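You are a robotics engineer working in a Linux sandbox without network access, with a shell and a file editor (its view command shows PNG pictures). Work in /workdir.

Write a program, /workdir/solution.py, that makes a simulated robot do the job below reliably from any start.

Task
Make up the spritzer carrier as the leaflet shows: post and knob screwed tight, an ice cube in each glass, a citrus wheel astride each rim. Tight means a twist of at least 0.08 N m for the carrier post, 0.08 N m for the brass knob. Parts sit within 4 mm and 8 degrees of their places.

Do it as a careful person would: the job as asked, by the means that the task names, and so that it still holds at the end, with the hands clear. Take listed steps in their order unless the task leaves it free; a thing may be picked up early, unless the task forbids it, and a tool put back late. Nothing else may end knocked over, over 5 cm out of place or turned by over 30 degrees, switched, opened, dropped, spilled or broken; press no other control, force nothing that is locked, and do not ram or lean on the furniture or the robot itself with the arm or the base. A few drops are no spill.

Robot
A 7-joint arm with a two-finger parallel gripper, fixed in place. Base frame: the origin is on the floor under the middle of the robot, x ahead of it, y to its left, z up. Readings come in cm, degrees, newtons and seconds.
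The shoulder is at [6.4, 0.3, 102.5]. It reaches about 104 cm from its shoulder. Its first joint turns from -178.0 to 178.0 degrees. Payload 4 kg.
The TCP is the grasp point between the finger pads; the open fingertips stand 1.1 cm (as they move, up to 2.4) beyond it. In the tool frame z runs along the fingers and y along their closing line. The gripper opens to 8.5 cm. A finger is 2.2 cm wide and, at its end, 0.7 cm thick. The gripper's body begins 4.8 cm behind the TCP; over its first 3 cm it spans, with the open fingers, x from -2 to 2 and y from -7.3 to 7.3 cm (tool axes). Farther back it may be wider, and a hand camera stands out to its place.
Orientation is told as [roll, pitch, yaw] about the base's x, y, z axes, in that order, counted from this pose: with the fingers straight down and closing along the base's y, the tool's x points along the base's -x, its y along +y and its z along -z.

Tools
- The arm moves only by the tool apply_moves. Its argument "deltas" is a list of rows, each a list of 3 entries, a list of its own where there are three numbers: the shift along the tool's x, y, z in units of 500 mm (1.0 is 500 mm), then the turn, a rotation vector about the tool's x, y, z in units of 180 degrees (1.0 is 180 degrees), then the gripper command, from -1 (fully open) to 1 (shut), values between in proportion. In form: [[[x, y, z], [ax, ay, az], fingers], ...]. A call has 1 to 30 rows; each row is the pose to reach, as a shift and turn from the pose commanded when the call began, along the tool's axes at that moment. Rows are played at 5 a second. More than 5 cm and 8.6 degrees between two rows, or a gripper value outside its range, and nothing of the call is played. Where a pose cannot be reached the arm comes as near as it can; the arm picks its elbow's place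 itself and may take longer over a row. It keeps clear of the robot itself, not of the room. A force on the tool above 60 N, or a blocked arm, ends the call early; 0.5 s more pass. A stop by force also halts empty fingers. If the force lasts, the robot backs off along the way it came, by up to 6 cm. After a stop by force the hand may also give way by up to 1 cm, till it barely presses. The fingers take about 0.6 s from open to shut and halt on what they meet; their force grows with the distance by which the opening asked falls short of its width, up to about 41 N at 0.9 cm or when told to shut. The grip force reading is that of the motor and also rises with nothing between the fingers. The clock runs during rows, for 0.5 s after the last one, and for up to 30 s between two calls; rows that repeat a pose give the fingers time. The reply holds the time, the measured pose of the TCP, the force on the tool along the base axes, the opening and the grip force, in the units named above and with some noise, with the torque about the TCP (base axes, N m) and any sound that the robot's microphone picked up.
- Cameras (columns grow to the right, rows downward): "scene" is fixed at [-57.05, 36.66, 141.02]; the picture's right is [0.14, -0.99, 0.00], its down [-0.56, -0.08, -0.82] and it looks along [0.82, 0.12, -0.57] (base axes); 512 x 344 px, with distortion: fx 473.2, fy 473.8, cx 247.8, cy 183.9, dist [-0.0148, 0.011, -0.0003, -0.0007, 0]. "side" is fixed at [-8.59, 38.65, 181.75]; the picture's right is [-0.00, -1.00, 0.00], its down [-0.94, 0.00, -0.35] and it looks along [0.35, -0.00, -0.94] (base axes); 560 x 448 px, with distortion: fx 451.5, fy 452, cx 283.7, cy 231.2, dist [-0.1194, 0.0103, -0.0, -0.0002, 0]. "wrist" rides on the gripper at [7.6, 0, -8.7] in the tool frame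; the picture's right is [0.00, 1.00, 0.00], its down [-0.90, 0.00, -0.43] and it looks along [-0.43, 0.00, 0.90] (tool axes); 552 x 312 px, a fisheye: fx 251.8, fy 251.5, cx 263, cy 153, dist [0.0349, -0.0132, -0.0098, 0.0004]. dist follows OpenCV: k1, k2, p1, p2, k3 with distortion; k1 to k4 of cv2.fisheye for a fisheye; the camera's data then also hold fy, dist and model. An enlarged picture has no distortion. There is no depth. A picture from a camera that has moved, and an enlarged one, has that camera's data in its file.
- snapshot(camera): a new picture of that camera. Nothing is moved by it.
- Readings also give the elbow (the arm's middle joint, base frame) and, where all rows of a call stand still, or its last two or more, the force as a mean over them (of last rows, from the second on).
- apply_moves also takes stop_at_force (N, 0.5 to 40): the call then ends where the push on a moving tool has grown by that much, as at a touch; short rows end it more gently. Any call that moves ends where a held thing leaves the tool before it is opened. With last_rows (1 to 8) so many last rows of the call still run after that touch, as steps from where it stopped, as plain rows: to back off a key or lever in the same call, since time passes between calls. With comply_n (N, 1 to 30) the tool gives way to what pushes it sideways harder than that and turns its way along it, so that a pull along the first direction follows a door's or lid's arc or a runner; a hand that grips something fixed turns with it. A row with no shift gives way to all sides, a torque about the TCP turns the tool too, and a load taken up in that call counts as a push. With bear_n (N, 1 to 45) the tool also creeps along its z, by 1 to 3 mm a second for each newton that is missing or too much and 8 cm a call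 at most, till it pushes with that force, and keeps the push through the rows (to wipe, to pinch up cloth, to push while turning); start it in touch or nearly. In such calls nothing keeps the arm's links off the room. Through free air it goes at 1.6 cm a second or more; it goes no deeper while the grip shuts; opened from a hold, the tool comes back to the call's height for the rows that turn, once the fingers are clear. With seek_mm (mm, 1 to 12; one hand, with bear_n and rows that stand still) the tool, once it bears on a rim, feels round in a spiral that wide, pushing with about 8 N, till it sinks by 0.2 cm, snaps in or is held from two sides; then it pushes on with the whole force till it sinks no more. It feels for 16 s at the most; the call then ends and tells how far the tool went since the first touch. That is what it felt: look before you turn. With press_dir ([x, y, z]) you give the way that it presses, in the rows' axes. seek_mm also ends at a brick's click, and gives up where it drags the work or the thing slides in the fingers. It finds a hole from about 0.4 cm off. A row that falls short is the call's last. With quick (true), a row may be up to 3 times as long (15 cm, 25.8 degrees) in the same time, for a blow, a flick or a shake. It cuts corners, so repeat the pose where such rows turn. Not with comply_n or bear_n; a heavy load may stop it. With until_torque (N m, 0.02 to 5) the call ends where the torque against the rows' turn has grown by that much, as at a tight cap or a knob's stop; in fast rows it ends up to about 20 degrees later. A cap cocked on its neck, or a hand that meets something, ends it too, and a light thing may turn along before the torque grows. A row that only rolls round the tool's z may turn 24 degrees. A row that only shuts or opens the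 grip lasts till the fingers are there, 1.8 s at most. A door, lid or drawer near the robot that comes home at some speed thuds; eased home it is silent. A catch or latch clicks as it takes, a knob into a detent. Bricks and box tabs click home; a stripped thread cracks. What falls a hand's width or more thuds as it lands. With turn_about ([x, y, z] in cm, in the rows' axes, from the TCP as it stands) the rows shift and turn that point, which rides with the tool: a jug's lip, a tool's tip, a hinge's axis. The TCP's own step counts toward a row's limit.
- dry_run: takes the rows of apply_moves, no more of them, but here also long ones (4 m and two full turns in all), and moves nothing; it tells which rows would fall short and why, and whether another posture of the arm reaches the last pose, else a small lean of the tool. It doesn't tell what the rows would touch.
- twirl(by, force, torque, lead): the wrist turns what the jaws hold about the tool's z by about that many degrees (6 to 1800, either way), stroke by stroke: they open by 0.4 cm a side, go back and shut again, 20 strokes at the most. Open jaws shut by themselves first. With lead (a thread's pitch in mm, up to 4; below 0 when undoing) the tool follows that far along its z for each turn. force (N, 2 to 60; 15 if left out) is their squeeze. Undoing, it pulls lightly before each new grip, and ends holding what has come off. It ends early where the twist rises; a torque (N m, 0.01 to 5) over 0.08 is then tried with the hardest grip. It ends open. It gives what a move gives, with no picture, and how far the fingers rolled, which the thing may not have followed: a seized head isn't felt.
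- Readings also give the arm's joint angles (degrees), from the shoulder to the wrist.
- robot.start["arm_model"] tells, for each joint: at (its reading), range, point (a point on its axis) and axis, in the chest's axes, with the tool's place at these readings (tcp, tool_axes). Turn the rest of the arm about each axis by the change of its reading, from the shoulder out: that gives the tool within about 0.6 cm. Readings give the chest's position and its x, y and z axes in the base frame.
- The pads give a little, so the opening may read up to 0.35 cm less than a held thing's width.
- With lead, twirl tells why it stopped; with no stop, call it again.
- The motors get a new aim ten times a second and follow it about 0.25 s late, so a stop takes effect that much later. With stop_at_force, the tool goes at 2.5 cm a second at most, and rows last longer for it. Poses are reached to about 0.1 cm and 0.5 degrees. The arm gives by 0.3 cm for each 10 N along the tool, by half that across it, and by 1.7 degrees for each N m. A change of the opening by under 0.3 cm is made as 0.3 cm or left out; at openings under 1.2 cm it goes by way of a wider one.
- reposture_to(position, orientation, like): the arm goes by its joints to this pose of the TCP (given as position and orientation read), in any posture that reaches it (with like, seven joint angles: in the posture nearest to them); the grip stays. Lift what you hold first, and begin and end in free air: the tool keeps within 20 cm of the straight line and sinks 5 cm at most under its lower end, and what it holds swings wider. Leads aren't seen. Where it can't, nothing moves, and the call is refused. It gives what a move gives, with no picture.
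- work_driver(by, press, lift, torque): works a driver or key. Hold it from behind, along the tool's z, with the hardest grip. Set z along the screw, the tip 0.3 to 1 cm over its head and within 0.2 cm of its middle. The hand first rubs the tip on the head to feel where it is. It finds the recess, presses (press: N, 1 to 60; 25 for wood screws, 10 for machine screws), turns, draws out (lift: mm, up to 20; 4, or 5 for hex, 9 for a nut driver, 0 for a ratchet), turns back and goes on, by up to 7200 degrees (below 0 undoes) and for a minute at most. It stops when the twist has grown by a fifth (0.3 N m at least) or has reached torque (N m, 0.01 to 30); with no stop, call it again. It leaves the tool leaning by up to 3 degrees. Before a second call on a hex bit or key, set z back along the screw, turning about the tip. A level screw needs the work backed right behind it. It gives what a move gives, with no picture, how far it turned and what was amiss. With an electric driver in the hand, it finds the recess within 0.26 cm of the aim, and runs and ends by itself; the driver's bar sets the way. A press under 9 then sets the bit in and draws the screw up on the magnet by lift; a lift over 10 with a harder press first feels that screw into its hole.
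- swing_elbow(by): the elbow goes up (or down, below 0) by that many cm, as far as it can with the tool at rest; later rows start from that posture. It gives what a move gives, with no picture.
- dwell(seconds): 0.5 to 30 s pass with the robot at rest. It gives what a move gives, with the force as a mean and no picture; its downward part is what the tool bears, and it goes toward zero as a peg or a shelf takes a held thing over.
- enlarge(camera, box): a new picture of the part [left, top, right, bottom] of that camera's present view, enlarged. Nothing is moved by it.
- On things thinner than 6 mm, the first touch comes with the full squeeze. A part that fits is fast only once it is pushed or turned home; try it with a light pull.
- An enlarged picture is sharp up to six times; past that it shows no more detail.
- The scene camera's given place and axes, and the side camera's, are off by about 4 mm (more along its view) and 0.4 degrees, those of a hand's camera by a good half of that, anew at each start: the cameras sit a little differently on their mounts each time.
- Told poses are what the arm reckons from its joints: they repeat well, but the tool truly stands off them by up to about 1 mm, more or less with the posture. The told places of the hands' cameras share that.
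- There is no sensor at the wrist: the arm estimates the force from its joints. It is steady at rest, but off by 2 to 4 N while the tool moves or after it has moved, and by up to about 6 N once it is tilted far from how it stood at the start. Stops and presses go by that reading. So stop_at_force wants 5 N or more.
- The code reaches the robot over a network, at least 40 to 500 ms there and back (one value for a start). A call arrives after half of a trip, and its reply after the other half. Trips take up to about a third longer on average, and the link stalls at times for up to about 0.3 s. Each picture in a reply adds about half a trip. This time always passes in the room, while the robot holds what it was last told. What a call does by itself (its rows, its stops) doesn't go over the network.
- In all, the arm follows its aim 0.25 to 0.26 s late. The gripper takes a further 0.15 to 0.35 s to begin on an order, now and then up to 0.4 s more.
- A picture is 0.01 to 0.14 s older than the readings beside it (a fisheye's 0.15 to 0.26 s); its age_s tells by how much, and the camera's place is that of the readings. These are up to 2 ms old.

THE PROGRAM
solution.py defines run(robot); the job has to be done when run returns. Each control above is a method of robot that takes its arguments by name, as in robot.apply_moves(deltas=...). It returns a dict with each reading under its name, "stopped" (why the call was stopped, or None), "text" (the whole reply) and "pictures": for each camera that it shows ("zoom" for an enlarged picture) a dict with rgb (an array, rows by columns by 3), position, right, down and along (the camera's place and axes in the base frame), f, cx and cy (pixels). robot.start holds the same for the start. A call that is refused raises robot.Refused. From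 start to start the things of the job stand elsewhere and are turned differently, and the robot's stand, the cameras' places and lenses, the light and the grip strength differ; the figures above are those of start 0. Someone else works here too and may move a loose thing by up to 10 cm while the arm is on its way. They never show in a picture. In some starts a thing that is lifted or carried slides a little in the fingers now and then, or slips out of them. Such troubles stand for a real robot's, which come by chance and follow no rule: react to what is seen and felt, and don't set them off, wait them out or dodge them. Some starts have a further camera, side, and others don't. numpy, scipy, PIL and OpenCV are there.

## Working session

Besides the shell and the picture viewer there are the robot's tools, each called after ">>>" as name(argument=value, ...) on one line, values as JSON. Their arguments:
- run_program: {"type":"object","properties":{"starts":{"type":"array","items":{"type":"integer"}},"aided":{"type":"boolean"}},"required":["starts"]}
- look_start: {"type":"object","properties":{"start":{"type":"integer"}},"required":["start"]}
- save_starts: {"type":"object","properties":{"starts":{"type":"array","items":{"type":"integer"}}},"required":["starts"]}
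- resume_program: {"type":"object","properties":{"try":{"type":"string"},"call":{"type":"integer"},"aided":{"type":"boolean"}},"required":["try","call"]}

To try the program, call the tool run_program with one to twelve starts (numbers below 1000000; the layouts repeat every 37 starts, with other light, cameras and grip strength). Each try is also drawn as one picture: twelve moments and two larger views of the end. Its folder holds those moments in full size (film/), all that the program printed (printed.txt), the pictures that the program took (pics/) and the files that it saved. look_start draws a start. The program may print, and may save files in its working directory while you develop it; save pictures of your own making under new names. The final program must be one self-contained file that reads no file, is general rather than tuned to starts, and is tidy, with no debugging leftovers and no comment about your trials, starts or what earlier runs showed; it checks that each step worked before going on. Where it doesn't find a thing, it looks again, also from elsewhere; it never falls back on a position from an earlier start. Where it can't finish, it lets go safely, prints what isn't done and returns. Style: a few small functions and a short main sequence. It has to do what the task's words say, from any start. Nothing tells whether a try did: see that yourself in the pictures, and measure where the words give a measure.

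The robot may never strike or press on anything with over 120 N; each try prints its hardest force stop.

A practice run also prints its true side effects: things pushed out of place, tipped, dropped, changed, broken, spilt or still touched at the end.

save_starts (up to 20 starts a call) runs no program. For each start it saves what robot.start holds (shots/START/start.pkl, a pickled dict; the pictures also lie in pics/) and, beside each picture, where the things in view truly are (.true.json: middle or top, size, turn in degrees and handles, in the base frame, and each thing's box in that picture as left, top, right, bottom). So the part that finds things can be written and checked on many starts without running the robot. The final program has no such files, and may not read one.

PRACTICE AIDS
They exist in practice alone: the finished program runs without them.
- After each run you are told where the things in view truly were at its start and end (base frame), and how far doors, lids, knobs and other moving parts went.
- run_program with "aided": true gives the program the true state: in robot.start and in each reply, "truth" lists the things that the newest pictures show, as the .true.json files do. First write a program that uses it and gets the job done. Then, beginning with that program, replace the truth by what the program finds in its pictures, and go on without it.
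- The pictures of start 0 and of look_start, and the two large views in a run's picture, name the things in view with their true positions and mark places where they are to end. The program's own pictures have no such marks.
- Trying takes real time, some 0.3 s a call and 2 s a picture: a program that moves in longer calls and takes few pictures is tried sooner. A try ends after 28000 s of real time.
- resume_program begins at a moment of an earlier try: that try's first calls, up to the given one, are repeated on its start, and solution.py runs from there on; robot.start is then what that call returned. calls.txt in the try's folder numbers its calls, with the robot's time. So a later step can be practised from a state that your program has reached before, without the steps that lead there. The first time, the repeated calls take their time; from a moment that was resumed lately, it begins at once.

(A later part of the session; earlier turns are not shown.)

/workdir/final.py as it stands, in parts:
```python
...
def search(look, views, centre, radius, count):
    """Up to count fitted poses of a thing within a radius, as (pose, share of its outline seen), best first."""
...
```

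```bash
cd /workdir && grep -n -B4 -A3 "TROUBLE\|DROP" runs/051_start88/log.txt | cut -c1-260 | head -70
```

```text
49-#37 apply_m 5  t 76.5 r38 [18.15, 55.32, 83.4] F [-0.8, -2.0, 0.8] gap 3.01 0.0 q59,52,-36,76,32,62,157 
50-#38 apply_m 3  t 78.2 r39 [18.16, 55.32, 87.38] F [-1.4, -0.6, 0.2] gap 8.51 0.1 q58,49,-38,73,30,67,158 
51-#39 pic12 [205, 70, 322, 187]
52-search ['cube'] 1.4 18,55:0.96
53:DROP (2.45, 3.0, 0.45) q0.96 [-0.02  0.02 -2.75] tilt [-0.  -0.1]
54-close_on cube (18.16 55.25 74.00|-105.0 t0.0) cost 0.0 (2.35, 0.45, 2.8, 4.2, 0, 0, True, 0, 0)
55- #40 apply_m 30  t 85.3 r41 [18.14, 55.32, 96.62] F [-0.2, -2.1, 1.4] gap 8.51 0.0 q77,38,0,65,0,75,-1 
56- #41 apply_m 14  t 88.8 r42 [18.09, 55.3, 96.58] F [0.6, -1.1, -0.2] gap 8.51 0.0 q88,39,22,67,-14,76,-82 
--
66-#50 apply_m 5  t 106.9 r51 [18.1, 55.14, 83.51] F [-1.1, -2.5, 0.3] gap 3.31 0.1 q99,50,41,78,-35,63,-154 
67-#51 apply_m 3  t 108.7 r51 [18.14, 55.12, 87.48] F [-0.7, -2.5, -0.4] gap 8.51 0.0 q99,48,43,76,-33,68,-156 
68-#52 pic14 [205, 72, 321, 189]
69-search ['cube'] 1.4 18,55:0.96
70:DROP (2.45, 3.3, 0.45) q0.96 [-0.02  0.05  0.22] tilt [-0.2  0.2]
71-close_on cube (18.14 55.21 74.00|-102.4 t0.0) cost 0.0 (2.35, 0.45, 2.8, 4.2, 0, 0, True, 0, 0)
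72- #53 apply_m 18  t 113.2 r53 [18.09, 55.28, 96.64] F [0.0, -2.1, 0.6] gap 8.51 0.0 q89,39,24,66,-15,77,-79 
73- #54 apply_m 5  t 114.9 r54 [18.15, 55.17, 87.28] F [-0.1, -2.5, -1.2] gap 8.51 0.0 q90,44,23,75,-18,63,-76 
--
82-#62 apply_m 5  t 130.9 r62 [18.14, 55.24, 83.49] F [1.2, -1.9, 1.8] gap 2.92 0.1 q100,51,43,79,-37,64,-153 
83-#63 apply_m 3  t 132.7 r62 [18.12, 55.27, 87.48] F [1.4, -2.2, 0.0] gap 8.48 0.1 q100,48,45,76,-35,68,-154 
84-#64 pic16 [204, 70, 320, 186]
85-search ['cube'] 1.4 18,55:0.96
86:DROP (2.45, 2.85, 0.45) q0.96 [ 0.03  0.01 -2.09] tilt [-0.1 -0. ]
87-close_on cube (18.11 55.22 74.00|-104.5 t0.0) cost 0.0 (2.35, 0.45, 2.8, 4.2, 0, 0, True, 0, 0)
88- #65 apply_m 18  t 137.2 r65 [18.13, 55.24, 96.58] F [-0.8, -1.9, 1.4] gap 8.48 0.0 q90,39,26,66,-17,77,-80 
89- #66 apply_m 5  t 138.8 r65 [18.17, 55.14, 87.26] F [1.0, -1.6, 1.0] gap 8.48 0.0 q91,44,26,75,-20,64,-77 
--
98-#74 apply_m 5  t 155.7 r73 [18.17, 55.3, 83.46] F [-0.4, -2.7, 1.1] gap 4.25 0.0 q100,52,45,77,-38,66,-153 
99-#75 apply_m 3  t 157.4 r74 [18.17, 55.27, 87.42] F [0.3, -0.3, 2.1] gap 8.51 0.0 q101,49,48,76,-37,70,-153 
100-#76 pic18 [205, 71, 322, 187]
101-search ['cube'] 1.4 18,55:0.96
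102:DROP (2.45, 4.2, 0.45) q0.96 [ 0.04  0.07  2.41] tilt [ 0.2  0.3]
103-close_on cube (18.23 55.22 74.00|-99.8 t0.0) cost 0.0 (2.35, 0.1, 2.8, 4.2, 0, 0, True, 0, 0)
104- #77 apply_m 30  t 160.3 r75 [18.11, 55.32, 96.59] F [0.4, -1.9, 2.2] gap 8.51 0.0 q109,58,84,67,-58,97,-175 ["out of reach, approached as far as the arm can: row 9 (row 9: the arm would meet the robot's body; short by 0."]
105- #78 swing_e  {'by': 30} t 161.2 r76 [18.14, 55.31, 96.59] F [0.4, -2.0, 2.2] gap 8.51 0.0 q109,58,84,67,-58,97,-175 ['out of reach, approached as far as the arm can: row 1']
106- #79 apply_m 30  t 162.2 r76 [18.13, 55.31, 96.58] F [1.6, -1.3, 1.5] gap 8.51 0.1 q109,59,86,67,-60,98,-175 ["out of reach, approached as far as the arm can: row 1 (row 1: the arm would meet the robot's body; short by 0."]
107- #80 swing_e  {'by': 30} t 163.1 r77 [18.14, 55.31, 96.6] F [1.6, -1.3, 1.5] gap 8.51 0.1 q109,59,86,67,-60,98,-175 ['out of reach, approached as far as the arm can: row 1']
108- #81 apply_m 30  t 164.0 r77 [18.11, 55.31, 96.62] F [0.4, -1.6, 1.5] gap 8.51 0.0 q109,60,87,67,-61,99,-175 ["out of reach, approached as far as the arm can: row 1 (row 1: the arm would meet the robot's body; short by 0."]
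109- #82 swing_e  {'by': 30} t 164.9 r77 [18.14, 55.3, 96.6] F [0.4, -1.4, 1.6] gap 8.51 0.0 q109,60,87,67,-61,99,-175 ['out of reach, approached as far as the arm can: row 1']
110: TROUBLE in close_on the arm fell short
111-fail the arm fell short
112-recover 
113- #83 apply_m 7  t 166.8 r78 [18.16, 55.07, 104.56] F [-0.5, -2.4, 1.0] gap 8.51 0.2 q106,62,106,57,-73,117,-175 ['out of reach, approached as far as the arm can: row 6 (row 6: joint 6, 7 at its end (1 is at the shoulder); sh']
--
118- #87 apply_m 27  t 171.2 r79 [19.17, 54.53, 104.28] F [0.4, -1.1, 0.8] gap 8.51 0.1 q105,62,106,58,-73,117,-175 ['out of reach, approached as far as the arm can: row 1 (row 1: joint 6, 7 at its end (1 is at the shoulder); sh']
119- #88 swing_e  {'by': 30} t 172.1 r80 [19.15, 54.54, 104.28] F [0.4, -1.1, 0.8] gap 8.51 0.0 q105,62,106,58,-73,117,-175 ['out of reach, approached as far as the arm can: row 1']
120- #89 apply_m 27  t 173.0 r80 [19.58, 54.28, 104.17] F [-0.5, -1.5, -0.7] gap 8.51 0.0 q105,63,108,60,-74,117,-175 ['out of reach, approached as far as the arm can: row 1 (row 1: joint 6, 7 at its end (1 is at the shoulder); sh']
121- #90 swing_e  {'by': 30} t 173.9 r80 [19.57, 54.28, 104.17] F [-0.7, -1.6, -0.7] gap 8.51 0.0 q105,63,108,60,-74,117,-175 ['out of reach, approached as far as the arm can: row 1']
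122: TROUBLE in close_on the arm fell short
123-fail the arm fell short
124-recover 
125- #91 apply_m 7  t 174.9 r80 [19.61, 54.18, 104.8] F [-0.5, -3.4, 1.6] gap 8.51 0.1 q105,62,108,59,-73,117,-175 ['out of reach, approached as far as the arm can: row 2 (row 2: joint 6, 7 at its end (1 is at the shoulder); sh']
--
130- #95 apply_m 14  t 179.8 r82 [26.48, 51.06, 103.34] F [0.7, -2.6, 1.1] gap 8.51 0.0 q99,64,111,64,-74,117,-175 ['out of reach, approached as far as the arm can: row 2 (row 2: joint 6, 7 at its end (1 is at the shoulder); sh']
131- #96 swing_e  {'by': 30} t 180.8 r82 [26.45, 51.08, 103.36] F [0.8, -2.6, 1.0] gap 8.51 0.1 q99,64,111,64,-74,117,-175 ['out of reach, approached as far as the arm can: row 1']
132- #97 apply_m 12  t 181.7 r83 [29.15, 49.44, 102.81] F [1.4, -1.7, 2.0] gap 8.51 0.0 q97,65,112,67,-75,117,-175 ['out of reach, approached as far as the arm can: row 1 (row 1: joint 6, 7 at its end (1 is at the shoulder); sh']
133- #98 swing_e  {'by': 30} t 182.6 r83 [29.14, 49.48, 102.82] F [0.4, -1.6, 2.0] gap 8.51 0.0 q97,65,112,67,-75,117,-175 ['out of reach, approached as far as the arm can: row 1']
134: TROUBLE in close_on the arm fell short
135-fail the arm fell short
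136-recover 
137- #99 apply_m 7  t 183.7 r83 [29.14, 49.34, 103.51] F [1.8, -2.4, 0.3] gap 8.51 0.0 q96,64,112,66,-74,117,-175 ['out of reach, approached as far as the arm can: row 2 (row 2: joint 6, 7 at its end (1 is at the shoulder); sh']
```

```bash
cd /workdir && for r in runs/04[3-7]* runs/050*; do grep -B1 "swing_e" $r/log.txt | grep -v "^--" | sed -E 's/.*(#[0-9]+ [a-z_]+).* (q[-0-9,]+) ?(.{0,40}).*/\1 \2 \3/' | paste - - | sed "s/^/${r:5} /"; done | cut -c1-200 | head -90
```

```text
043_start87 #38 apply_m q31,59,-48,60,-9,69,91 	#39 swing_e q47,50,-6,61,-44,79,110 ['out of reach, approached as far as the
043_start87 #374 apply_m q32,38,-41,76,12,73,91 	#375 swing_e q41,34,-22,77,0,72,101 ['out of reach, approached as far as the
044_start54 #22 apply_m q37,42,-40,69,14,81,111 	#23 swing_e q46,38,-20,69,2,80,121 ['out of reach, approached as far as the
044_start54 #39 apply_m q102,45,56,86,4,60,-87 	#40 swing_e q82,36,19,85,31,67,-109 ['out of reach, approached as far as the
044_start54 #111 apply_m q36,44,-44,68,18,82,109 	#112 swing_e q50,38,-14,69,-1,80,123 ['out of reach, approached as far as the
044_start54 #121 apply_m q70,51,47,70,-27,74,-103 	#122 swing_e q54,45,13,69,-1,70,-121 ['out of reach, approached as far as the
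044_start54 #136 apply_m q39,38,-41,72,24,78,61 	#137 swing_e q61,32,0,73,0,74,80 ['out of reach, approached as far as the
044_start54 #276 apply_m q37,42,-41,69,16,80,106 	#277 swing_e q57,36,0,70,-10,79,126 ['out of reach, approached as far as the
044_start54 #305 apply_m q91,33,55,92,-29,69,-73 	#306 swing_e q75,27,28,92,-14,64,-88 ['out of reach, approached as far as the
044_start59 #280 apply_m q61,50,41,51,-20,94,-127 	#281 swing_e q54,47,22,50,-7,92,-134 ['out of reach, approached as far as the
044_start59 #360 apply_m q24,52,-41,49,20,90,108 	#361 swing_e q34,47,-11,50,-1,88,120 ['out of reach, approached as far as the
044_start61 #207 apply_m q44,47,-41,53,29,88,117 	#208 swing_e q51,43,-23,54,15,85,124 ['out of reach, approached as far as the
044_start63 #85 apply_m q34,50,-40,54,18,88,108 	#86 swing_e q49,44,-2,54,-8,86,123 ['out of reach, approached as far as the
044_start63 #96 apply_m q35,50,-40,53,18,88,108 	#97 swing_e q47,45,-7,54,-4,87,121 ['out of reach, approached as far as the
047_start66 #22 apply_m q30,39,-43,75,15,79,113 	#23 swing_e q47,33,-10,76,-3,77,129 ['out of reach, approached as far as the
047_start66 #39 apply_m q87,63,71,66,-11,68,-77 	#40 swing_e q63,48,7,65,43,78,-111 ['out of reach, approached as far as the
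047_start66 #57 apply_m q29,40,-49,69,18,87,110 	#58 swing_e q41,34,-23,69,2,85,122 ['out of reach, approached as far as the
047_start66 #68 apply_m q29,41,-45,74,17,80,112 	#69 swing_e q44,34,-16,75,0,78,126 ['out of reach, approached as far as the
047_start66 #99 apply_m q32,39,-40,75,14,79,114 	#100 swing_e q41,35,-22,75,2,78,123 ['out of reach, approached as far as the
047_start66 #170 apply_m q91,44,61,75,-27,86,-116 	#171 swing_e q72,35,21,74,-4,80,-136 ['out of reach, approached as far as the
047_start66 #207 apply_m q30,40,-43,74,16,79,113 	#208 swing_e q47,34,-10,75,-3,78,129 ['out of reach, approached as far as the
047_start66 #323 apply_m q30,40,-43,74,15,79,113 	#324 swing_e q47,34,-10,75,-3,78,129 ['out of reach, approached as far as the
047_start66 #373 apply_m q30,40,-43,74,16,80,113 	#374 swing_e q48,34,-9,75,-4,78,129 ['out of reach, approached as far as the
047_start66 #407 apply_m q31,40,-42,75,15,79,113 	#408 swing_e q48,34,-10,75,-3,78,129 ['out of reach, approached as far as the
047_start66 #476 apply_m q31,40,-43,74,15,80,113 	#477 swing_e q48,34,-9,75,-4,78,129 ['out of reach, approached as far as the
047_start66 #480 apply_m q65,28,51,94,-23,68,-54 	#481 swing_e q52,24,29,94,-12,65,-64 ['out of reach, approached as far as the
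047_start66 #512 apply_m q30,40,-43,74,16,80,113 	#513 swing_e q48,34,-9,75,-4,78,129 ['out of reach, approached as far as the
047_start66 #516 apply_m q66,28,51,95,-23,68,-54 	#517 swing_e q53,23,30,94,-13,65,-64 ['out of reach, approached as far as the
047_start66 #548 apply_m q30,40,-43,74,15,79,113 	#549 swing_e q48,34,-9,75,-4,78,130 ['out of reach, approached as far as the
047_start66 #582 apply_m q30,40,-43,74,16,80,113 	#583 swing_e q48,34,-9,75,-4,78,129 ['out of reach, approached as far as the
047_start66 #616 apply_m q30,40,-44,74,16,79,113 	#617 swing_e q47,34,-10,75,-4,78,129 ['out of reach, approached as far as the
047_start67 #82 apply_m q14,46,-46,80,-10,62,93 	#83 swing_e q32,38,-11,81,-36,70,111 ['out of reach, approached as far as the
050_start84 #22 apply_m q22,51,-40,50,20,93,126 	#23 swing_e q28,48,-21,51,6,91,134 ['out of reach, approached as far as the
050_start84 #81 apply_m q22,51,-40,50,20,93,126 	#82 swing_e q32,47,-10,51,0,91,138 ['out of reach, approached as far as the
050_start84 #117 apply_m q22,51,-40,50,20,93,125 	#118 swing_e q28,48,-21,50,7,91,133 ['out of reach, approached as far as the
050_start86 #42 apply_m q27,40,-56,82,21,77,102 	#43 swing_e q43,31,-24,83,2,73,119 ['out of reach, approached as far as the
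050_start86 #247 apply_m q27,39,-55,83,20,76,100 	#248 swing_e q44,30,-22,84,1,73,118 ['out of reach, approached as far as the
050_start86 #326 apply_m q91,21,48,110,-19,56,-120 	#327 swing_e q84,19,38,110,-15,54,-125 ['out of reach, approached as far as the
050_start88 #24 apply_m q16,25,-42,113,-29,16,66 	#25 swing_e q24,23,-32,113,-44,19,80 ['out of reach, approached as far as the
050_start88 #51 apply_m q23,44,-42,65,18,86,123 	#52 swing_e q38,39,-8,66,-2,84,138 ['out of reach, approached as far as the
050_start88 #81 apply_m q23,44,-40,65,17,85,124 	#82 swing_e q31,40,-22,66,5,84,132 ['out of reach, approached as far as the
050_start89 #22 apply_m q27,49,-42,56,21,91,126 	#23 swing_e q40,43,-8,57,-1,88,140 ['out of reach, approached as far as the
050_start89 #32 apply_m q94,47,44,78,-34,67,-84 	#33 swing_e q82,42,20,77,-16,62,-97 ['out of reach, approached as far as the
050_start89 #64 apply_m q26,49,-42,57,21,90,125 	#65 swing_e q37,43,-12,57,0,88,138 ['out of reach, approached as far as the
050_start89 #94 apply_m q26,49,-43,57,22,90,125 	#95 swing_e q35,44,-18,57,4,88,136 ['out of reach, approached as far as the
050_start89 #148 apply_m q72,44,44,55,-17,89,-89 	#149 swing_e q66,42,28,54,-6,88,-95 ['out of reach, approached as far as the
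050_start89 #292 apply_m q27,48,-40,57,19,90,127 	#293 swing_e q34,44,-21,57,6,88,135 ['out of reach, approached as far as the
050_start90 #150 apply_m q72,33,44,85,-14,78,-126 	#151 swing_e q59,29,22,84,-3,76,-137 ['out of reach, approached as far as the
050_start90 #331 apply_m q12,34,-41,83,11,74,109 	#332 swing_e q24,30,-18,83,-1,73,120 ['out of reach, approached as far as the
050_start90 #421 apply_m q72,33,44,84,-14,78,-126 	#422 swing_e q60,30,23,84,-3,77,-137 ['out of reach, approached as far as the
050_start90 #576 apply_m q12,34,-40,83,10,74,109 	#577 swing_e q25,30,-18,83,-1,73,120 ['out of reach, approached as far as the
050_start92 #50 apply_m q106,50,109,114,-58,90,103 	#51 swing_e q106,50,109,114,-58,90,103 ['out of reach, approached as far as the
050_start92 #53 apply_m q108,72,124,108,-65,117,50 ["out of reach, approached as far as the	#54 swing_e q108,72,124,108,-65,117,50 ['out of reach, approached as far as the
050_start92 #55 apply_m q108,71,124,107,-65,117,49 ["out of reach, approached as far as the	#56 swing_e q108,71,124,107,-65,117,49 ['out of reach, approached as far as the
050_start92 #57 apply_m q108,72,125,107,-65,117,48 ["out of reach, approached as far as the	#58 swing_e q108,72,125,107,-65,117,48 ['out of reach, approached as far as the
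050_start92 #61 apply_m q98,40,100,81,-41,103,42 	#62 swing_e q80,16,43,80,-11,86,12 ['out of reach, approached as far as the
050_start92 #102 apply_m q104,32,77,113,-36,64,120 	#103 swing_e q83,18,41,112,-15,54,97 ['out of reach, approached as far as the
050_start92 #105 apply_m q106,46,93,113,-48,76,135 	#106 swing_e q73,17,27,112,-10,52,91 ['out of reach, approached as far as the
050_start92 #171 apply_m q86,1,44,110,0,69,-86 	#172 swing_e q86,1,44,110,0,69,-86 ['out of reach, approached as far as the
050_start92 #181 apply_m q93,22,52,102,-9,71,-129 	#182 swing_e q88,21,45,102,-6,70,-132 ['out of reach, approached as far as the
050_start92 #184 apply_m q48,26,48,95,-21,67,-106 	#185 swing_e q27,21,15,95,-6,63,-121 ['out of reach, approached as far as the
050_start92 #283 apply_m q11,23,-47,101,7,68,118 	#284 swing_e q16,21,-39,102,3,67,122 ['out of reach, approached as far as the
050_start92 #320 apply_m q11,12,-41,112,1,48,36 	#321 swing_e q12,13,-41,112,2,48,36 ['out of reach, approached as far as the
050_start92 #347 apply_m q13,9,-60,108,9,67,101 	#348 swing_e q13,9,-60,108,9,67,101 ['out of reach, approached as far as the
050_start92 #356 apply_m q6,27,-57,101,12,69,112 	#357 swing_e q36,17,-13,102,-5,68,132 ['out of reach, approached as far as the
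050_start92 #366 apply_m q86,12,51,121,-6,54,-121 	#367 swing_e q52,9,10,120,2,53,-133 ['out of reach, approached as far as the
```

```bash
cd /workdir && grep -B22 -A8 "TROUBLE" runs/050_start92/log.txt | sed -E 's/F \[[^]]*\]//' | cut -c1-230; echo; grep -B12 -A3 "TROUBLE" runs/050_start86/log.txt | cut -c1-230
```

```text
 -> judge post True False q0.62  off [-0.    0.01  0.3   0.    0.    0.  ] 
 screw 
  #43 apply_m 9  t 101.3 r53 [28.89, 28.63, 97.66]  gap 4.61 0.0 q50,12,0,106,0,61,80 
  #44 apply_m 3  t 102.8 r53 [28.86, 28.62, 94.86]  gap 4.61 0.0 q50,14,-1,109,0,56,80 
  #45 apply_m 12 {'stop_at_force': 6} t 106.0 r54 [28.88, 28.64, 88.88]  gap 4.61 0.0 q49,20,-1,114,0,45,79 
  #46 twirl  {'by': 720, 'force': 30, 'torque': 0.2, 'lead': 1.25} t 159.3 r73 [28.85, 28.67, 88.7]  gap 3.89 0.1 q81,23,40,116,-20,47,-78 ['fingers rolled: 720.0', 'strokes: 5']
  #47 apply_m 27  t 165.6 r74 [28.89, 28.68, 88.74]  gap 3.89 0.1 q45,20,-7,114,3,45,76 
  #48 twirl  {'by': 720, 'force': 30, 'torque': 0.2, 'lead': 1.25} t 207.6 r91 [28.74, 28.72, 88.64]  gap 3.89 0.1 q101,70,109,116,-63,97,14 ['fingers rolled: 363.0', 'strokes: 4', 'stopped: the twist at the wrist rose to the torq
  #49 apply_m 7  t 209.9 r92 [28.65, 28.71, 97.65]  gap 3.89 0.2 q104,57,112,107,-51,98,6 
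 #50 apply_m 15  t 213.8 r93 [28.91, 30.69, 96.95]  gap 8.52 0.1 q106,50,109,114,-58,90,103 
 #51 swing_e  {'by': 30} t 215.0 r93 [28.93, 30.68, 96.95]  gap 8.52 0.0 q106,50,109,114,-58,90,103 ['out of reach, approached as far as the arm can: row 1']
 #52 pic15 [147, 29, 378, 260]
 -> track_carrier q0.93 (28.72 28.71 74.00|44.2 t0.0)
 -> judge post True True q0.67  off [ 0.    0.01 -0.03  0.    0.    0.  ] 
fill ==== knob (28.72 28.71 89.30|44.2 t0.0)
 close_on knob (15.72 39.30 74.00|0.0 t0.0) cost 0.3 (2.2, 1.2, 3.74, 5.6, 0, 0, True, 0, 0)
  #53 apply_m 14  t 219.5 r96 [22.09, 36.02, 96.68]  gap 8.52 0.1 q108,72,124,108,-65,117,50 ["out of reach, approached as far as the arm can: row 8 (row 8: the arm would meet the robot's body; short by 1."]
  #54 swing_e  {'by': 30} t 220.6 r96 [22.11, 36.01, 96.7]  gap 8.52 0.0 q108,72,124,108,-65,117,50 ['out of reach, approached as far as the arm can: row 1']
  #55 apply_m 8  t 221.9 r97 [22.13, 36.01, 97.11]  gap 8.52 0.0 q108,71,124,107,-65,117,49 ["out of reach, approached as far as the arm can: row 2 (row 2: the arm would meet the robot's body; short by 1."]
  #56 swing_e  {'by': 30} t 223.1 r97 [22.13, 36.0, 97.1]  gap 8.52 0.1 q108,71,124,107,-65,117,49 ['out of reach, approached as far as the arm can: row 1']
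  #57 apply_m 7  t 224.2 r97 [21.93, 36.06, 97.11]  gap 8.52 0.1 q108,72,125,107,-65,117,48 ["out of reach, approached as far as the arm can: row 1 (row 1: the arm would meet the robot's body; short by 1."]
  #58 swing_e  {'by': 30} t 225.4 r98 [21.93, 36.06, 97.11]  gap 8.52 0.0 q108,72,125,107,-65,117,48 ['out of reach, approached as far as the arm can: row 1']
  TROUBLE in close_on the arm fell short
Looking again: the arm fell short.
recover 
 #59 apply_m 7  t 226.9 r98 [21.95, 36.08, 98.79]  gap 8.52 0.1 q109,69,125,105,-63,117,47 ["out of reach, approached as far as the arm can: row 3 (row 3: the arm would meet the robot's body; short by 1."]
 #60 apply_m 5  t 228.8 r98 [21.95, 36.08, 98.77]  gap 8.52 0.1 q109,69,125,105,-63,117,47 
survey 
 #61 apply_m 6  t 230.9 r99 [33.32, 31.92, 109.96]  gap 8.52 0.1 q98,40,100,81,-41,103,42 
 #62 swing_e  {'by': 30} t 233.8 r99 [33.32, 31.91, 109.94]  gap 8.52 0.1 q80,16,43,80,-11,86,12 ['out of reach, approached as far as the arm can: row 1']
 #63 repostu   t 236.9 r100 [33.3, 31.9, 110.0]  gap 8.52 0.0 q48,14,0,79,0,86,0 

  #118 apply_m 10  t 527.3 r235 [34.48, 64.21, 96.61] F [0.6, -0.8, 0.4] gap 8.51 0.0 q70,61,18,19,-13,95,-33 
  #119 apply_m 4  t 528.8 r235 [34.86, 65.09, 89.88] F [0.1, -0.6, 0.6] gap 8.51 0.0 q71,63,17,28,-13,85,-33 
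  #120 pic29 [191, 59, 334, 201]
  -> sight 0.81 [ 35.44  65.54  78.25] 
  #121 apply_m 2  t 530.6 r237 [34.88, 65.24, 88.41] F [-0.2, -1.2, 0.4] gap 7.64 0.0 q71,63,17,29,-13,83,-33 
  #122 apply_m 15 {'stop_at_force': 6} t 534.3 r238 [35.4, 65.54, 80.85] F [0.4, -0.4, 0.0] gap 7.64 0.1 q71,67,16,34,-13,74,-32 
  #123 apply_m 5  t 536.3 r239 [35.44, 65.52, 80.9] F [0.6, -0.1, -0.5] gap 5.8 25.5 q71,68,19,35,-15,74,-31 
 #124 apply_m 7  t 538.4 r239 [35.46, 65.52, 85.2] F [0.5, -1.2, -1.8] gap 5.8 25.2 q71,66,19,31,-15,80,-31 
 put 
  line_up 
   #125 apply_m 19  t 543.0 r242 [19.48, 41.02, 102.28] F [-0.1, 1.0, -2.0] gap 5.8 25.7 q96,21,31,87,-6,76,-107 
   #126 apply_m 8  t 545.2 r243 [19.44, 41.26, 86.56] F [-4.0, -1.1, 8.0] gap 5.8 26.1 q92,32,26,102,-12,50,-103 
   TROUBLE in line_up the arm fell short
Looking again: the arm fell short.
recover 
 #127 apply_m 7  t 547.3 r244 [19.53, 41.1, 95.19] F [-0.1, -0.5, -2.3] gap 5.8 25.2 q94,24,28,95,-7,63,-106 
```

```bash
cd /workdir && grep -n "==== glass" runs/050_start86/log.txt; grep -B22 -A60 "TROUBLE" runs/050_start86/log.txt | sed -E 's/\{[^}]*\}//' | cut -c1-200 | grep -v "search" | head -95
```

```text
119:fill ==== glass (26.76 49.04 75.20|138.1 t0.0)
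146:fill ==== glass (34.81 41.85 75.20|138.2 t0.0)
173:fill ==== glass (19.58 41.01 75.20|138.2 t0.0)
234:fill ==== glass (19.59 41.00 75.20|138.1 t0.0)
264:fill ==== glass (27.61 33.84 75.20|138.1 t0.0)
  #113 apply_m 13  t 509.0 r220 [34.85, 41.92, 82.21] F [0.3, -1.3, 4.2] gap 5.8 25.5 q48,41,-5,91,-2,47,87 
  -> lower 0.06
  #114 apply_m 5  t 511.9 r221 [34.84, 41.92, 82.22] F [0.1, -0.7, 0.9] gap 7.64 0.1 q49,41,-5,91,-2,46,87 
  #115 apply_m 7  t 513.9 r222 [34.77, 41.86, 90.94] F [0.2, -0.9, -0.4] gap 7.64 0.1 q48,33,-6,86,-1,59,85 
 #116 apply_m 24  t 519.4 r224 [29.14, 41.5, 96.83] F [0.0, -0.7, 0.4] gap 8.51 0.0 q89,24,30,94,-2,57,-56 
 #117 pic28 [147, 29, 379, 261]
 -> track_carrier q0.94 (27.19 41.43 74.00|138.2 t0.0)
 -> judge glass True True q0.83  off [ 0.04 -0.02 -0.    0.    0.   -0.  ] 
fill ==== glass (19.58 41.01 75.20|138.2 t0.0)
 close_on glass (35.48 65.53 74.00|0.0 t0.0) cost 1.1 (6.7, 1.7, 5.8, 7.6, 5, 0.4166666666666667, True, 0, 0)
  #118 apply_m 10  t 527.3 r235 [34.48, 64.21, 96.61] F [0.6, -0.8, 0.4] gap 8.51 0.0 q70,61,18,19,-13,95,-33 
  #119 apply_m 4  t 528.8 r235 [34.86, 65.09, 89.88] F [0.1, -0.6, 0.6] gap 8.51 0.0 q71,63,17,28,-13,85,-33 
  #120 pic29 [191, 59, 334, 201]
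  -> sight 0.81 [ 35.44  65.54  78.25] 
  #121 apply_m 2  t 530.6 r237 [34.88, 65.24, 88.41] F [-0.2, -1.2, 0.4] gap 7.64 0.0 q71,63,17,29,-13,83,-33 
  #122 apply_m 15  t 534.3 r238 [35.4, 65.54, 80.85] F [0.4, -0.4, 0.0] gap 7.64 0.1 q71,67,16,34,-13,74,-32 
  #123 apply_m 5  t 536.3 r239 [35.44, 65.52, 80.9] F [0.6, -0.1, -0.5] gap 5.8 25.5 q71,68,19,35,-15,74,-31 
 #124 apply_m 7  t 538.4 r239 [35.46, 65.52, 85.2] F [0.5, -1.2, -1.8] gap 5.8 25.2 q71,66,19,31,-15,80,-31 
 put 
  line_up 
   #125 apply_m 19  t 543.0 r242 [19.48, 41.02, 102.28] F [-0.1, 1.0, -2.0] gap 5.8 25.7 q96,21,31,87,-6,76,-107 
   #126 apply_m 8  t 545.2 r243 [19.44, 41.26, 86.56] F [-4.0, -1.1, 8.0] gap 5.8 26.1 q92,32,26,102,-12,50,-103 
   TROUBLE in line_up the arm fell short
Looking again: the arm fell short.
recover 
 #127 apply_m 7  t 547.3 r244 [19.53, 41.1, 95.19] F [-0.1, -0.5, -2.3] gap 5.8 25.2 q94,24,28,95,-7,63,-106 
 set_aside 
  #128 apply_m 15  t 551.1 r245 [33.84, 61.78, 102.26] F [-0.6, -0.8, -2.1] gap 5.8 25.7 q69,56,12,20,-8,99,-33 
  #129 apply_m 8  t 553.3 r246 [35.4, 65.45, 84.8] F [-0.2, 0.0, -0.1] gap 5.8 25.5 q69,65,11,31,-8,79,-33 
  #130 pic30 [170, 112, 357, 299]
  -> measure_held q0.17,0.14,0.16,0.93 [ 35.55  65.48  79.14] vs plan [-0.17  0.05  2.97 -0.03  1.15 -0.2 ] 
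  #131 apply_m 4  t 555.1 r248 [35.42, 65.56, 83.96] F [0.7, -0.9, 3.2] gap 5.8 25.3 q69,67,11,30,-8,79,-33 
  #132 apply_m 5  t 557.4 r249 [35.35, 65.55, 83.72] F [0.3, 0.4, 0.9] gap 7.64 0.1 q69,68,11,28,-8,80,-34 
  #133 apply_m 7  t 559.5 r249 [35.07, 64.87, 92.8] F [0.7, -0.3, -0.6] gap 7.64 0.1 q68,65,11,18,-8,93,-34 
 #134 apply_m 5  t 561.5 r249 [35.08, 64.86, 92.76] F [0.6, -0.3, -0.7] gap 8.51 0.0 q68,65,11,18,-8,93,-34 
survey 
 #135 apply_m 12  t 564.6 r250 [25.41, 37.16, 109.87] F [-0.2, 0.7, -0.6] gap 8.51 0.2 q67,14,7,80,-2,85,1 
 #136 repostu   t 565.9 r251 [25.57, 37.18, 109.97] F [0.2, 0.0, -0.2] gap 8.51 0.0 q62,14,0,79,0,85,0 
 #137 apply_m 2  t 566.9 r251 [25.57, 37.18, 110.0] F [0.3, 0.1, 0.1] gap 8.51 0.0 q62,14,0,79,0,86,0 
 #138 pic31 [115, 0, 408, 249]
 #139 apply_m 7  t 569.2 r252 [41.55, 22.45, 110.04] F [0.3, 0.5, 1.4] gap 8.51 0.1 q41,14,12,79,-3,86,3 
 #140 pic32 [115, 0, 408, 249]
 #141 apply_m 7  t 571.6 r254 [58.4, 33.15, 110.06] F [0.0, -1.8, -0.7] gap 8.51 0.1 q38,28,11,62,-6,69,4 
 #142 pic33 [115, 0, 408, 249]
 #143 apply_m 7  t 573.9 r255 [42.19, 50.39, 109.94] F [2.3, -1.9, 0.2] gap 8.51 0.1 q57,28,5,62,-3,69,2 
 #144 pic34 [115, 0, 408, 249]
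 #145 apply_m 7  t 576.2 r256 [20.67, 60.23, 110.06] F [0.8, -1.7, -0.3] gap 8.51 0.0 q74,28,-2,62,1,69,-1 
 #146 pic35 [115, 0, 408, 249]
 #147 apply_m 7  t 578.7 r258 [-2.91, 61.35, 110.04] F [0.9, -0.1, 0.0] gap 8.51 0.1 q93,28,-8,62,5,69,-2 
 #148 pic36 [115, 0, 408, 249]
 #149 apply_m 7  t 581.0 r259 [4.37, 41.99, 109.97] F [-0.6, -0.1, 0.2] gap 8.51 0.1 q85,14,-8,79,2,85,-2 
 #150 pic37 [115, 0, 408, 249]
 -> track_carrier q0.97 (27.21 41.42 74.00|138.2 t0.0)
 #151 apply_m 26  t 587.5 r262 [26.39, 39.35, 96.82] F [-0.9, 0.3, 0.5] gap 8.51 0.0 q86,30,30,84,-7,77,-133 
 #152 pic38 [138, 30, 367, 259]
 #153 apply_m 13  t 591.1 r264 [29.14, 41.48, 96.9] F [-0.8, -1.3, -0.4] gap 8.51 0.1 q76,22,11,93,7,58,-65 
 #154 pic39 [146, 30, 377, 260]
 #155 apply_m 15  t 595.0 r266 [27.13, 43.39, 96.89] F [-0.1, -0.5, -0.3] gap 8.51 0.0 q49,21,-14,96,-1,52,31 
 #156 pic40 [148, 30, 379, 261]
 #157 apply_m 14  t 598.8 r268 [25.24, 41.34, 96.88] F [0.0, 1.0, 0.6] gap 8.51 0.1 q36,33,-36,83,8,73,111 
 #158 pic41 [147, 30, 378, 261]
 -> track_carrier q0.96 (27.20 41.42 74.00|138.1 t0.0)
 -> judge post True True q0.05  off [ 0.   0.   0.3  0.   0.  -0. ] 
 -> judge knob True True q0.94  off [ 0.01 -0.05  0.07  0.    0.   -0.  ] 
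 -> judge glass False False q0.24  off [ 0.41  0.46  0.02  0.    0.   -0.  ] 
 -> judge glass False False q0.12  off [-0.54  0.33 -0.01  0.    0.   -0.  ] 
 -> judge glass True True q0.83  off [ 0.01 -0.02 -0.    0.    0.   -0.  ] 
 -> judge glass True True q0.85  off [-0.1  -0.02 -0.02  0.    0.   -0.  ] 
-> survey mount [-0.1   0.41  0.46 -0.02  0.19  0.12] carrier (27.20 41.42 74.00|138.1 t0.0) cube(40.86 23.38 74.50|36.3 t0.0) cube(45.33 27.38 74.50|44.1 t0.0) cube(44.85 18.92 74.50|39.1 t0.0) cube(
fill ==== glass (19.59 41.00 75.20|138.1 t0.0)
 close_on glass (35.50 65.50 74.00|30.0 t0.0) cost 1.1 (6.7, 1.7, 5.8, 7.6, 5, 0.4166666666666667, True, 0, 0)
  #159 apply_m 24  t 610.1 r278 [34.44, 64.2, 96.65] F [0.4, -0.6, -0.5] gap 8.51 0.1 q67,61,3,19,0,94,-36 
  #160 apply_m 4  t 611.5 r278 [34.74, 65.09, 89.87] F [0.4, 0.4, 0.7] gap 8.51 0.0 q68,63,3,27,0,85,-36 
  #161 pic42 [192, 57, 334, 200]
  -> sight 0.81 [ 35.48  65.53  78.25] 
  #162 apply_m 2  t 612.9 r280 [34.92, 65.22, 88.46] F [0.2, -0.2, -0.4] gap 7.64 0.0 q68,64,3,29,0,83,-36 
  #163 apply_m 16  t 616.7 r281 [35.45, 65.5, 80.92] F [0.0, -0.6, 1.9] gap 7.64 0.0 q67,67,2,34,0,73,-37 
  #164 apply_m 5  t 618.8 r282 [35.43, 65.52, 80.89] F [0.1, -1.6, 1.5] gap 5.8 25.9 q67,67,2,34,0,73,-36 
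 #165 apply_m 7  t 620.8 r283 [35.44, 65.52, 85.18] F [-0.1, 0.3, -3.3] gap 5.8 26.0 q67,65,2,31,0,79,-36 
 put 
  line_up 
   #166 apply_m 19  t 625.4 r286 [19.59, 40.96, 102.41] F [-0.2, 0.9, -1.1] gap 5.8 25.6 q87,20,17,86,-1,76,-111 
   #167 apply_m 8  t 627.7 r287 [19.58, 41.07, 86.23] F [-0.5, -0.8, -0.8] gap 5.8 25.5 q85,31,15,102,-4,49,-110 
```

```bash
cd /workdir && cat > tmp/drops.py <<'E'
import sys,re,glob,numpy as np
rows=[]
for f in sorted(glob.glob('/workdir/runs/0[2-9]*/log.txt')):
    cur=None
    for l in open(f):
        m=re.search(r'close_on cube .*cost \S+ \(([^)]*)\)',l)
        if m: cur=dict(run=f.split('/')[3],lean=float(m.group(1).split(',')[4])); continue
        if cur is None: continue
        if 'TROUBLE' in l: cur=None; continue
        m=re.search(r'measure_held.*vs plan \[([^\]]*)\]',l)
        if m: cur['h']=[float(x) for x in m.group(1).split()]
        m=re.search(r'F \[([^\]]*)\] gap (\S+) (\S+)',l)
        if m:
            if 'low' not in cur: cur['gap'],cur['f']=float(m.group(2)),float(m.group(3)); cur['F']=m.group(1); cur['stop']='stopped' in l
            elif 'rel' not in cur: cur['rel']=float(m.group(2)); cur['F2']=m.group(1)
        m=re.search(r'-> lower (\S+)',l)
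        if m: cur['low']=float(m.group(1))
        m=re.search(r'judge cube True.*off \[([^\]]*)\]',l)
        if m and 'low' in cur:
            v=[float(x) for x in m.group(1).split()]; cur['off']=np.hypot(*v[:2]); cur['yaw']=v[5]; rows.append(cur); cur=None
seen=set()
for r in sorted(rows,key=lambda r:r['low']):
    k=(r['off'],r['low'])
    if k in seen: continue
    seen.add(k)
    print(r['run'][:3]+r['run'][9:],'L%d'%r['lean'],r['low'],r['gap'],r['f'],r.get('rel'),'t%.1f'%np.hypot(*r['h'][3:5]),'S'*r['stop'],'%.2f %.0f'%(r['off'],r['yaw']),'***' if r['off']>.3 or abs(r['yaw'])>5.5 else '')
E
python3 tmp/drops.py | column -c 200
```

```text
bash: column: command not found
Exception ignored on flushing sys.stdout:
BrokenPipeError: [Errno 32] Broken pipe
```

```bash
cd /workdir && python3 tmp/drops.py | paste - - - | tr '\t' '|'
```

```text
04385 L0 5.17 2.75 1.6 3.04 t0.2  0.08 2 |04461 L0 5.17 2.77 1.4 3.03 t0.2  0.09 -0 |05088 L0 5.18 2.68 5.3 3.04 t0.2  0.27 -3 
05088 L0 5.18 2.65 5.2 3.04 t0.1  0.07 0 |04454 L0 5.19 2.75 1.2 3.04 t0.3  0.09 -2 |05092 L0 5.19 2.69 4.9 3.05 t0.2  0.47 -7 ***
04385 L0 5.2 2.73 1.6 2.99 t0.1  0.43 14 ***|04387 L0 5.2 2.69 5.0 3.04 t0.2  0.08 0 |05086 L0 5.2 2.69 4.3 3.04 t0.0  0.16 -1 
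05088 L0 5.2 2.68 5.8 3.04 t0.3  0.09 3 |04387 L0 5.21 2.73 2.3 3.0 t0.1  0.40 -8 ***|04387 L0 5.21 2.73 1.9 3.0 t0.1  0.02 0 
04459 L0 5.21 2.74 2.0 3.0 t0.0  0.06 0 |04461 L0 5.21 2.77 1.2 3.03 t0.2  0.20 -0 |04463 L0 5.21 2.73 2.2 2.99 t0.1  0.13 0 
04767 L0 5.21 2.73 3.8 2.96 t0.1  0.11 1 |04454 L0 5.22 2.72 2.7 3.0 t0.1  0.69 0 ***|04459 L0 5.22 2.74 1.9 3.0 t0.2  0.21 1 
05089 L0 5.22 2.67 5.1 3.04 t0.1  0.21 -0 |04387 L0 5.23 2.77 0.4 3.08 t0.3  0.04 0 |05090 L0 5.23 2.68 4.4 3.04 t0.1  0.54 -6 ***
04461 L0 5.24 2.77 1.2 3.03 t0.3  0.08 -0 |04766 L0 5.24 2.61 0.6 3.0 t0.0  0.73 -3 ***|05084 L0 5.24 2.65 5.7 3.04 t0.3  0.39 7 ***
05089 L0 5.24 2.65 6.1 3.0 t0.2  0.41 4 ***|05089 L0 5.24 2.65 6.3 3.0 t0.3  0.02 3 |05089 L0 5.24 2.65 6.0 3.0 t0.2  0.68 -13 ***
04454 L0 5.25 2.68 4.9 3.04 t0.2  0.09 -0 |04767 L0 5.25 2.67 5.1 3.04 t0.4  0.08 0 |05084 L0 5.25 2.69 5.4 3.04 t0.3  0.09 1 
05086 L0 5.25 2.69 5.0 3.04 t0.2  0.10 1 |05086 L0 5.25 2.69 4.0 2.97 t0.1  0.13 -0 |05092 L0 5.25 2.69 4.0 2.95 t0.2  0.06 0 
04459 L0 5.26 2.74 2.0 3.0 t0.2  0.02 0 |04463 L0 5.26 2.73 2.1 2.99 t0.3  0.04 0 |04766 L0 5.26 2.73 3.0 3.0 t0.2  0.38 7 ***
05086 L0 5.26 2.65 5.6 3.04 t0.1  0.06 0 |05090 L0 5.26 2.68 5.0 3.04 t0.2  0.60 44 ***|05090 L0 5.26 2.64 5.5 3.0 t0.1  0.50 12 ***
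05090 L0 5.26 2.68 5.2 3.04 t0.3  0.13 -0 |05092 L0 5.26 2.69 4.2 3.05 t0.2  0.01 3 |04385 L0 5.27 2.75 1.6 3.04 t0.1  0.03 0 
04454 L0 5.27 2.72 1.6 3.0 t0.2  0.41 0 ***|04766 L0 5.27 2.73 2.5 3.0 t0.1  0.02 -0 |04767 L5 5.27 2.61 0.7 2.99 t0.1  0.05 -2 
04767 L0 5.27 2.73 3.3 2.99 t0.2  0.76 24 ***|04385 L0 5.28 2.75 0.7 3.04 t0.1  0.13 1 |04461 L0 5.28 2.66 1.1 3.0 t0.1  0.08 0 
04463 L0 5.28 2.73 2.2 2.99 t0.2  0.08 -0 |05088 L0 5.28 2.65 6.6 3.01 t0.2  0.51 5 ***|04463 L0 5.29 2.75 1.0 3.04 t0.2  0.17 1 
05084 L0 5.29 2.65 7.5 3.0 t0.1  0.74 1 ***|05084 L0 5.29 2.65 5.7 3.0 t0.3  0.14 0 |05092 L0 5.29 2.69 4.8 3.05 t0.2  0.49 5 ***
04459 L0 5.3 2.74 1.5 3.03 t0.2  0.04 2 ||
```

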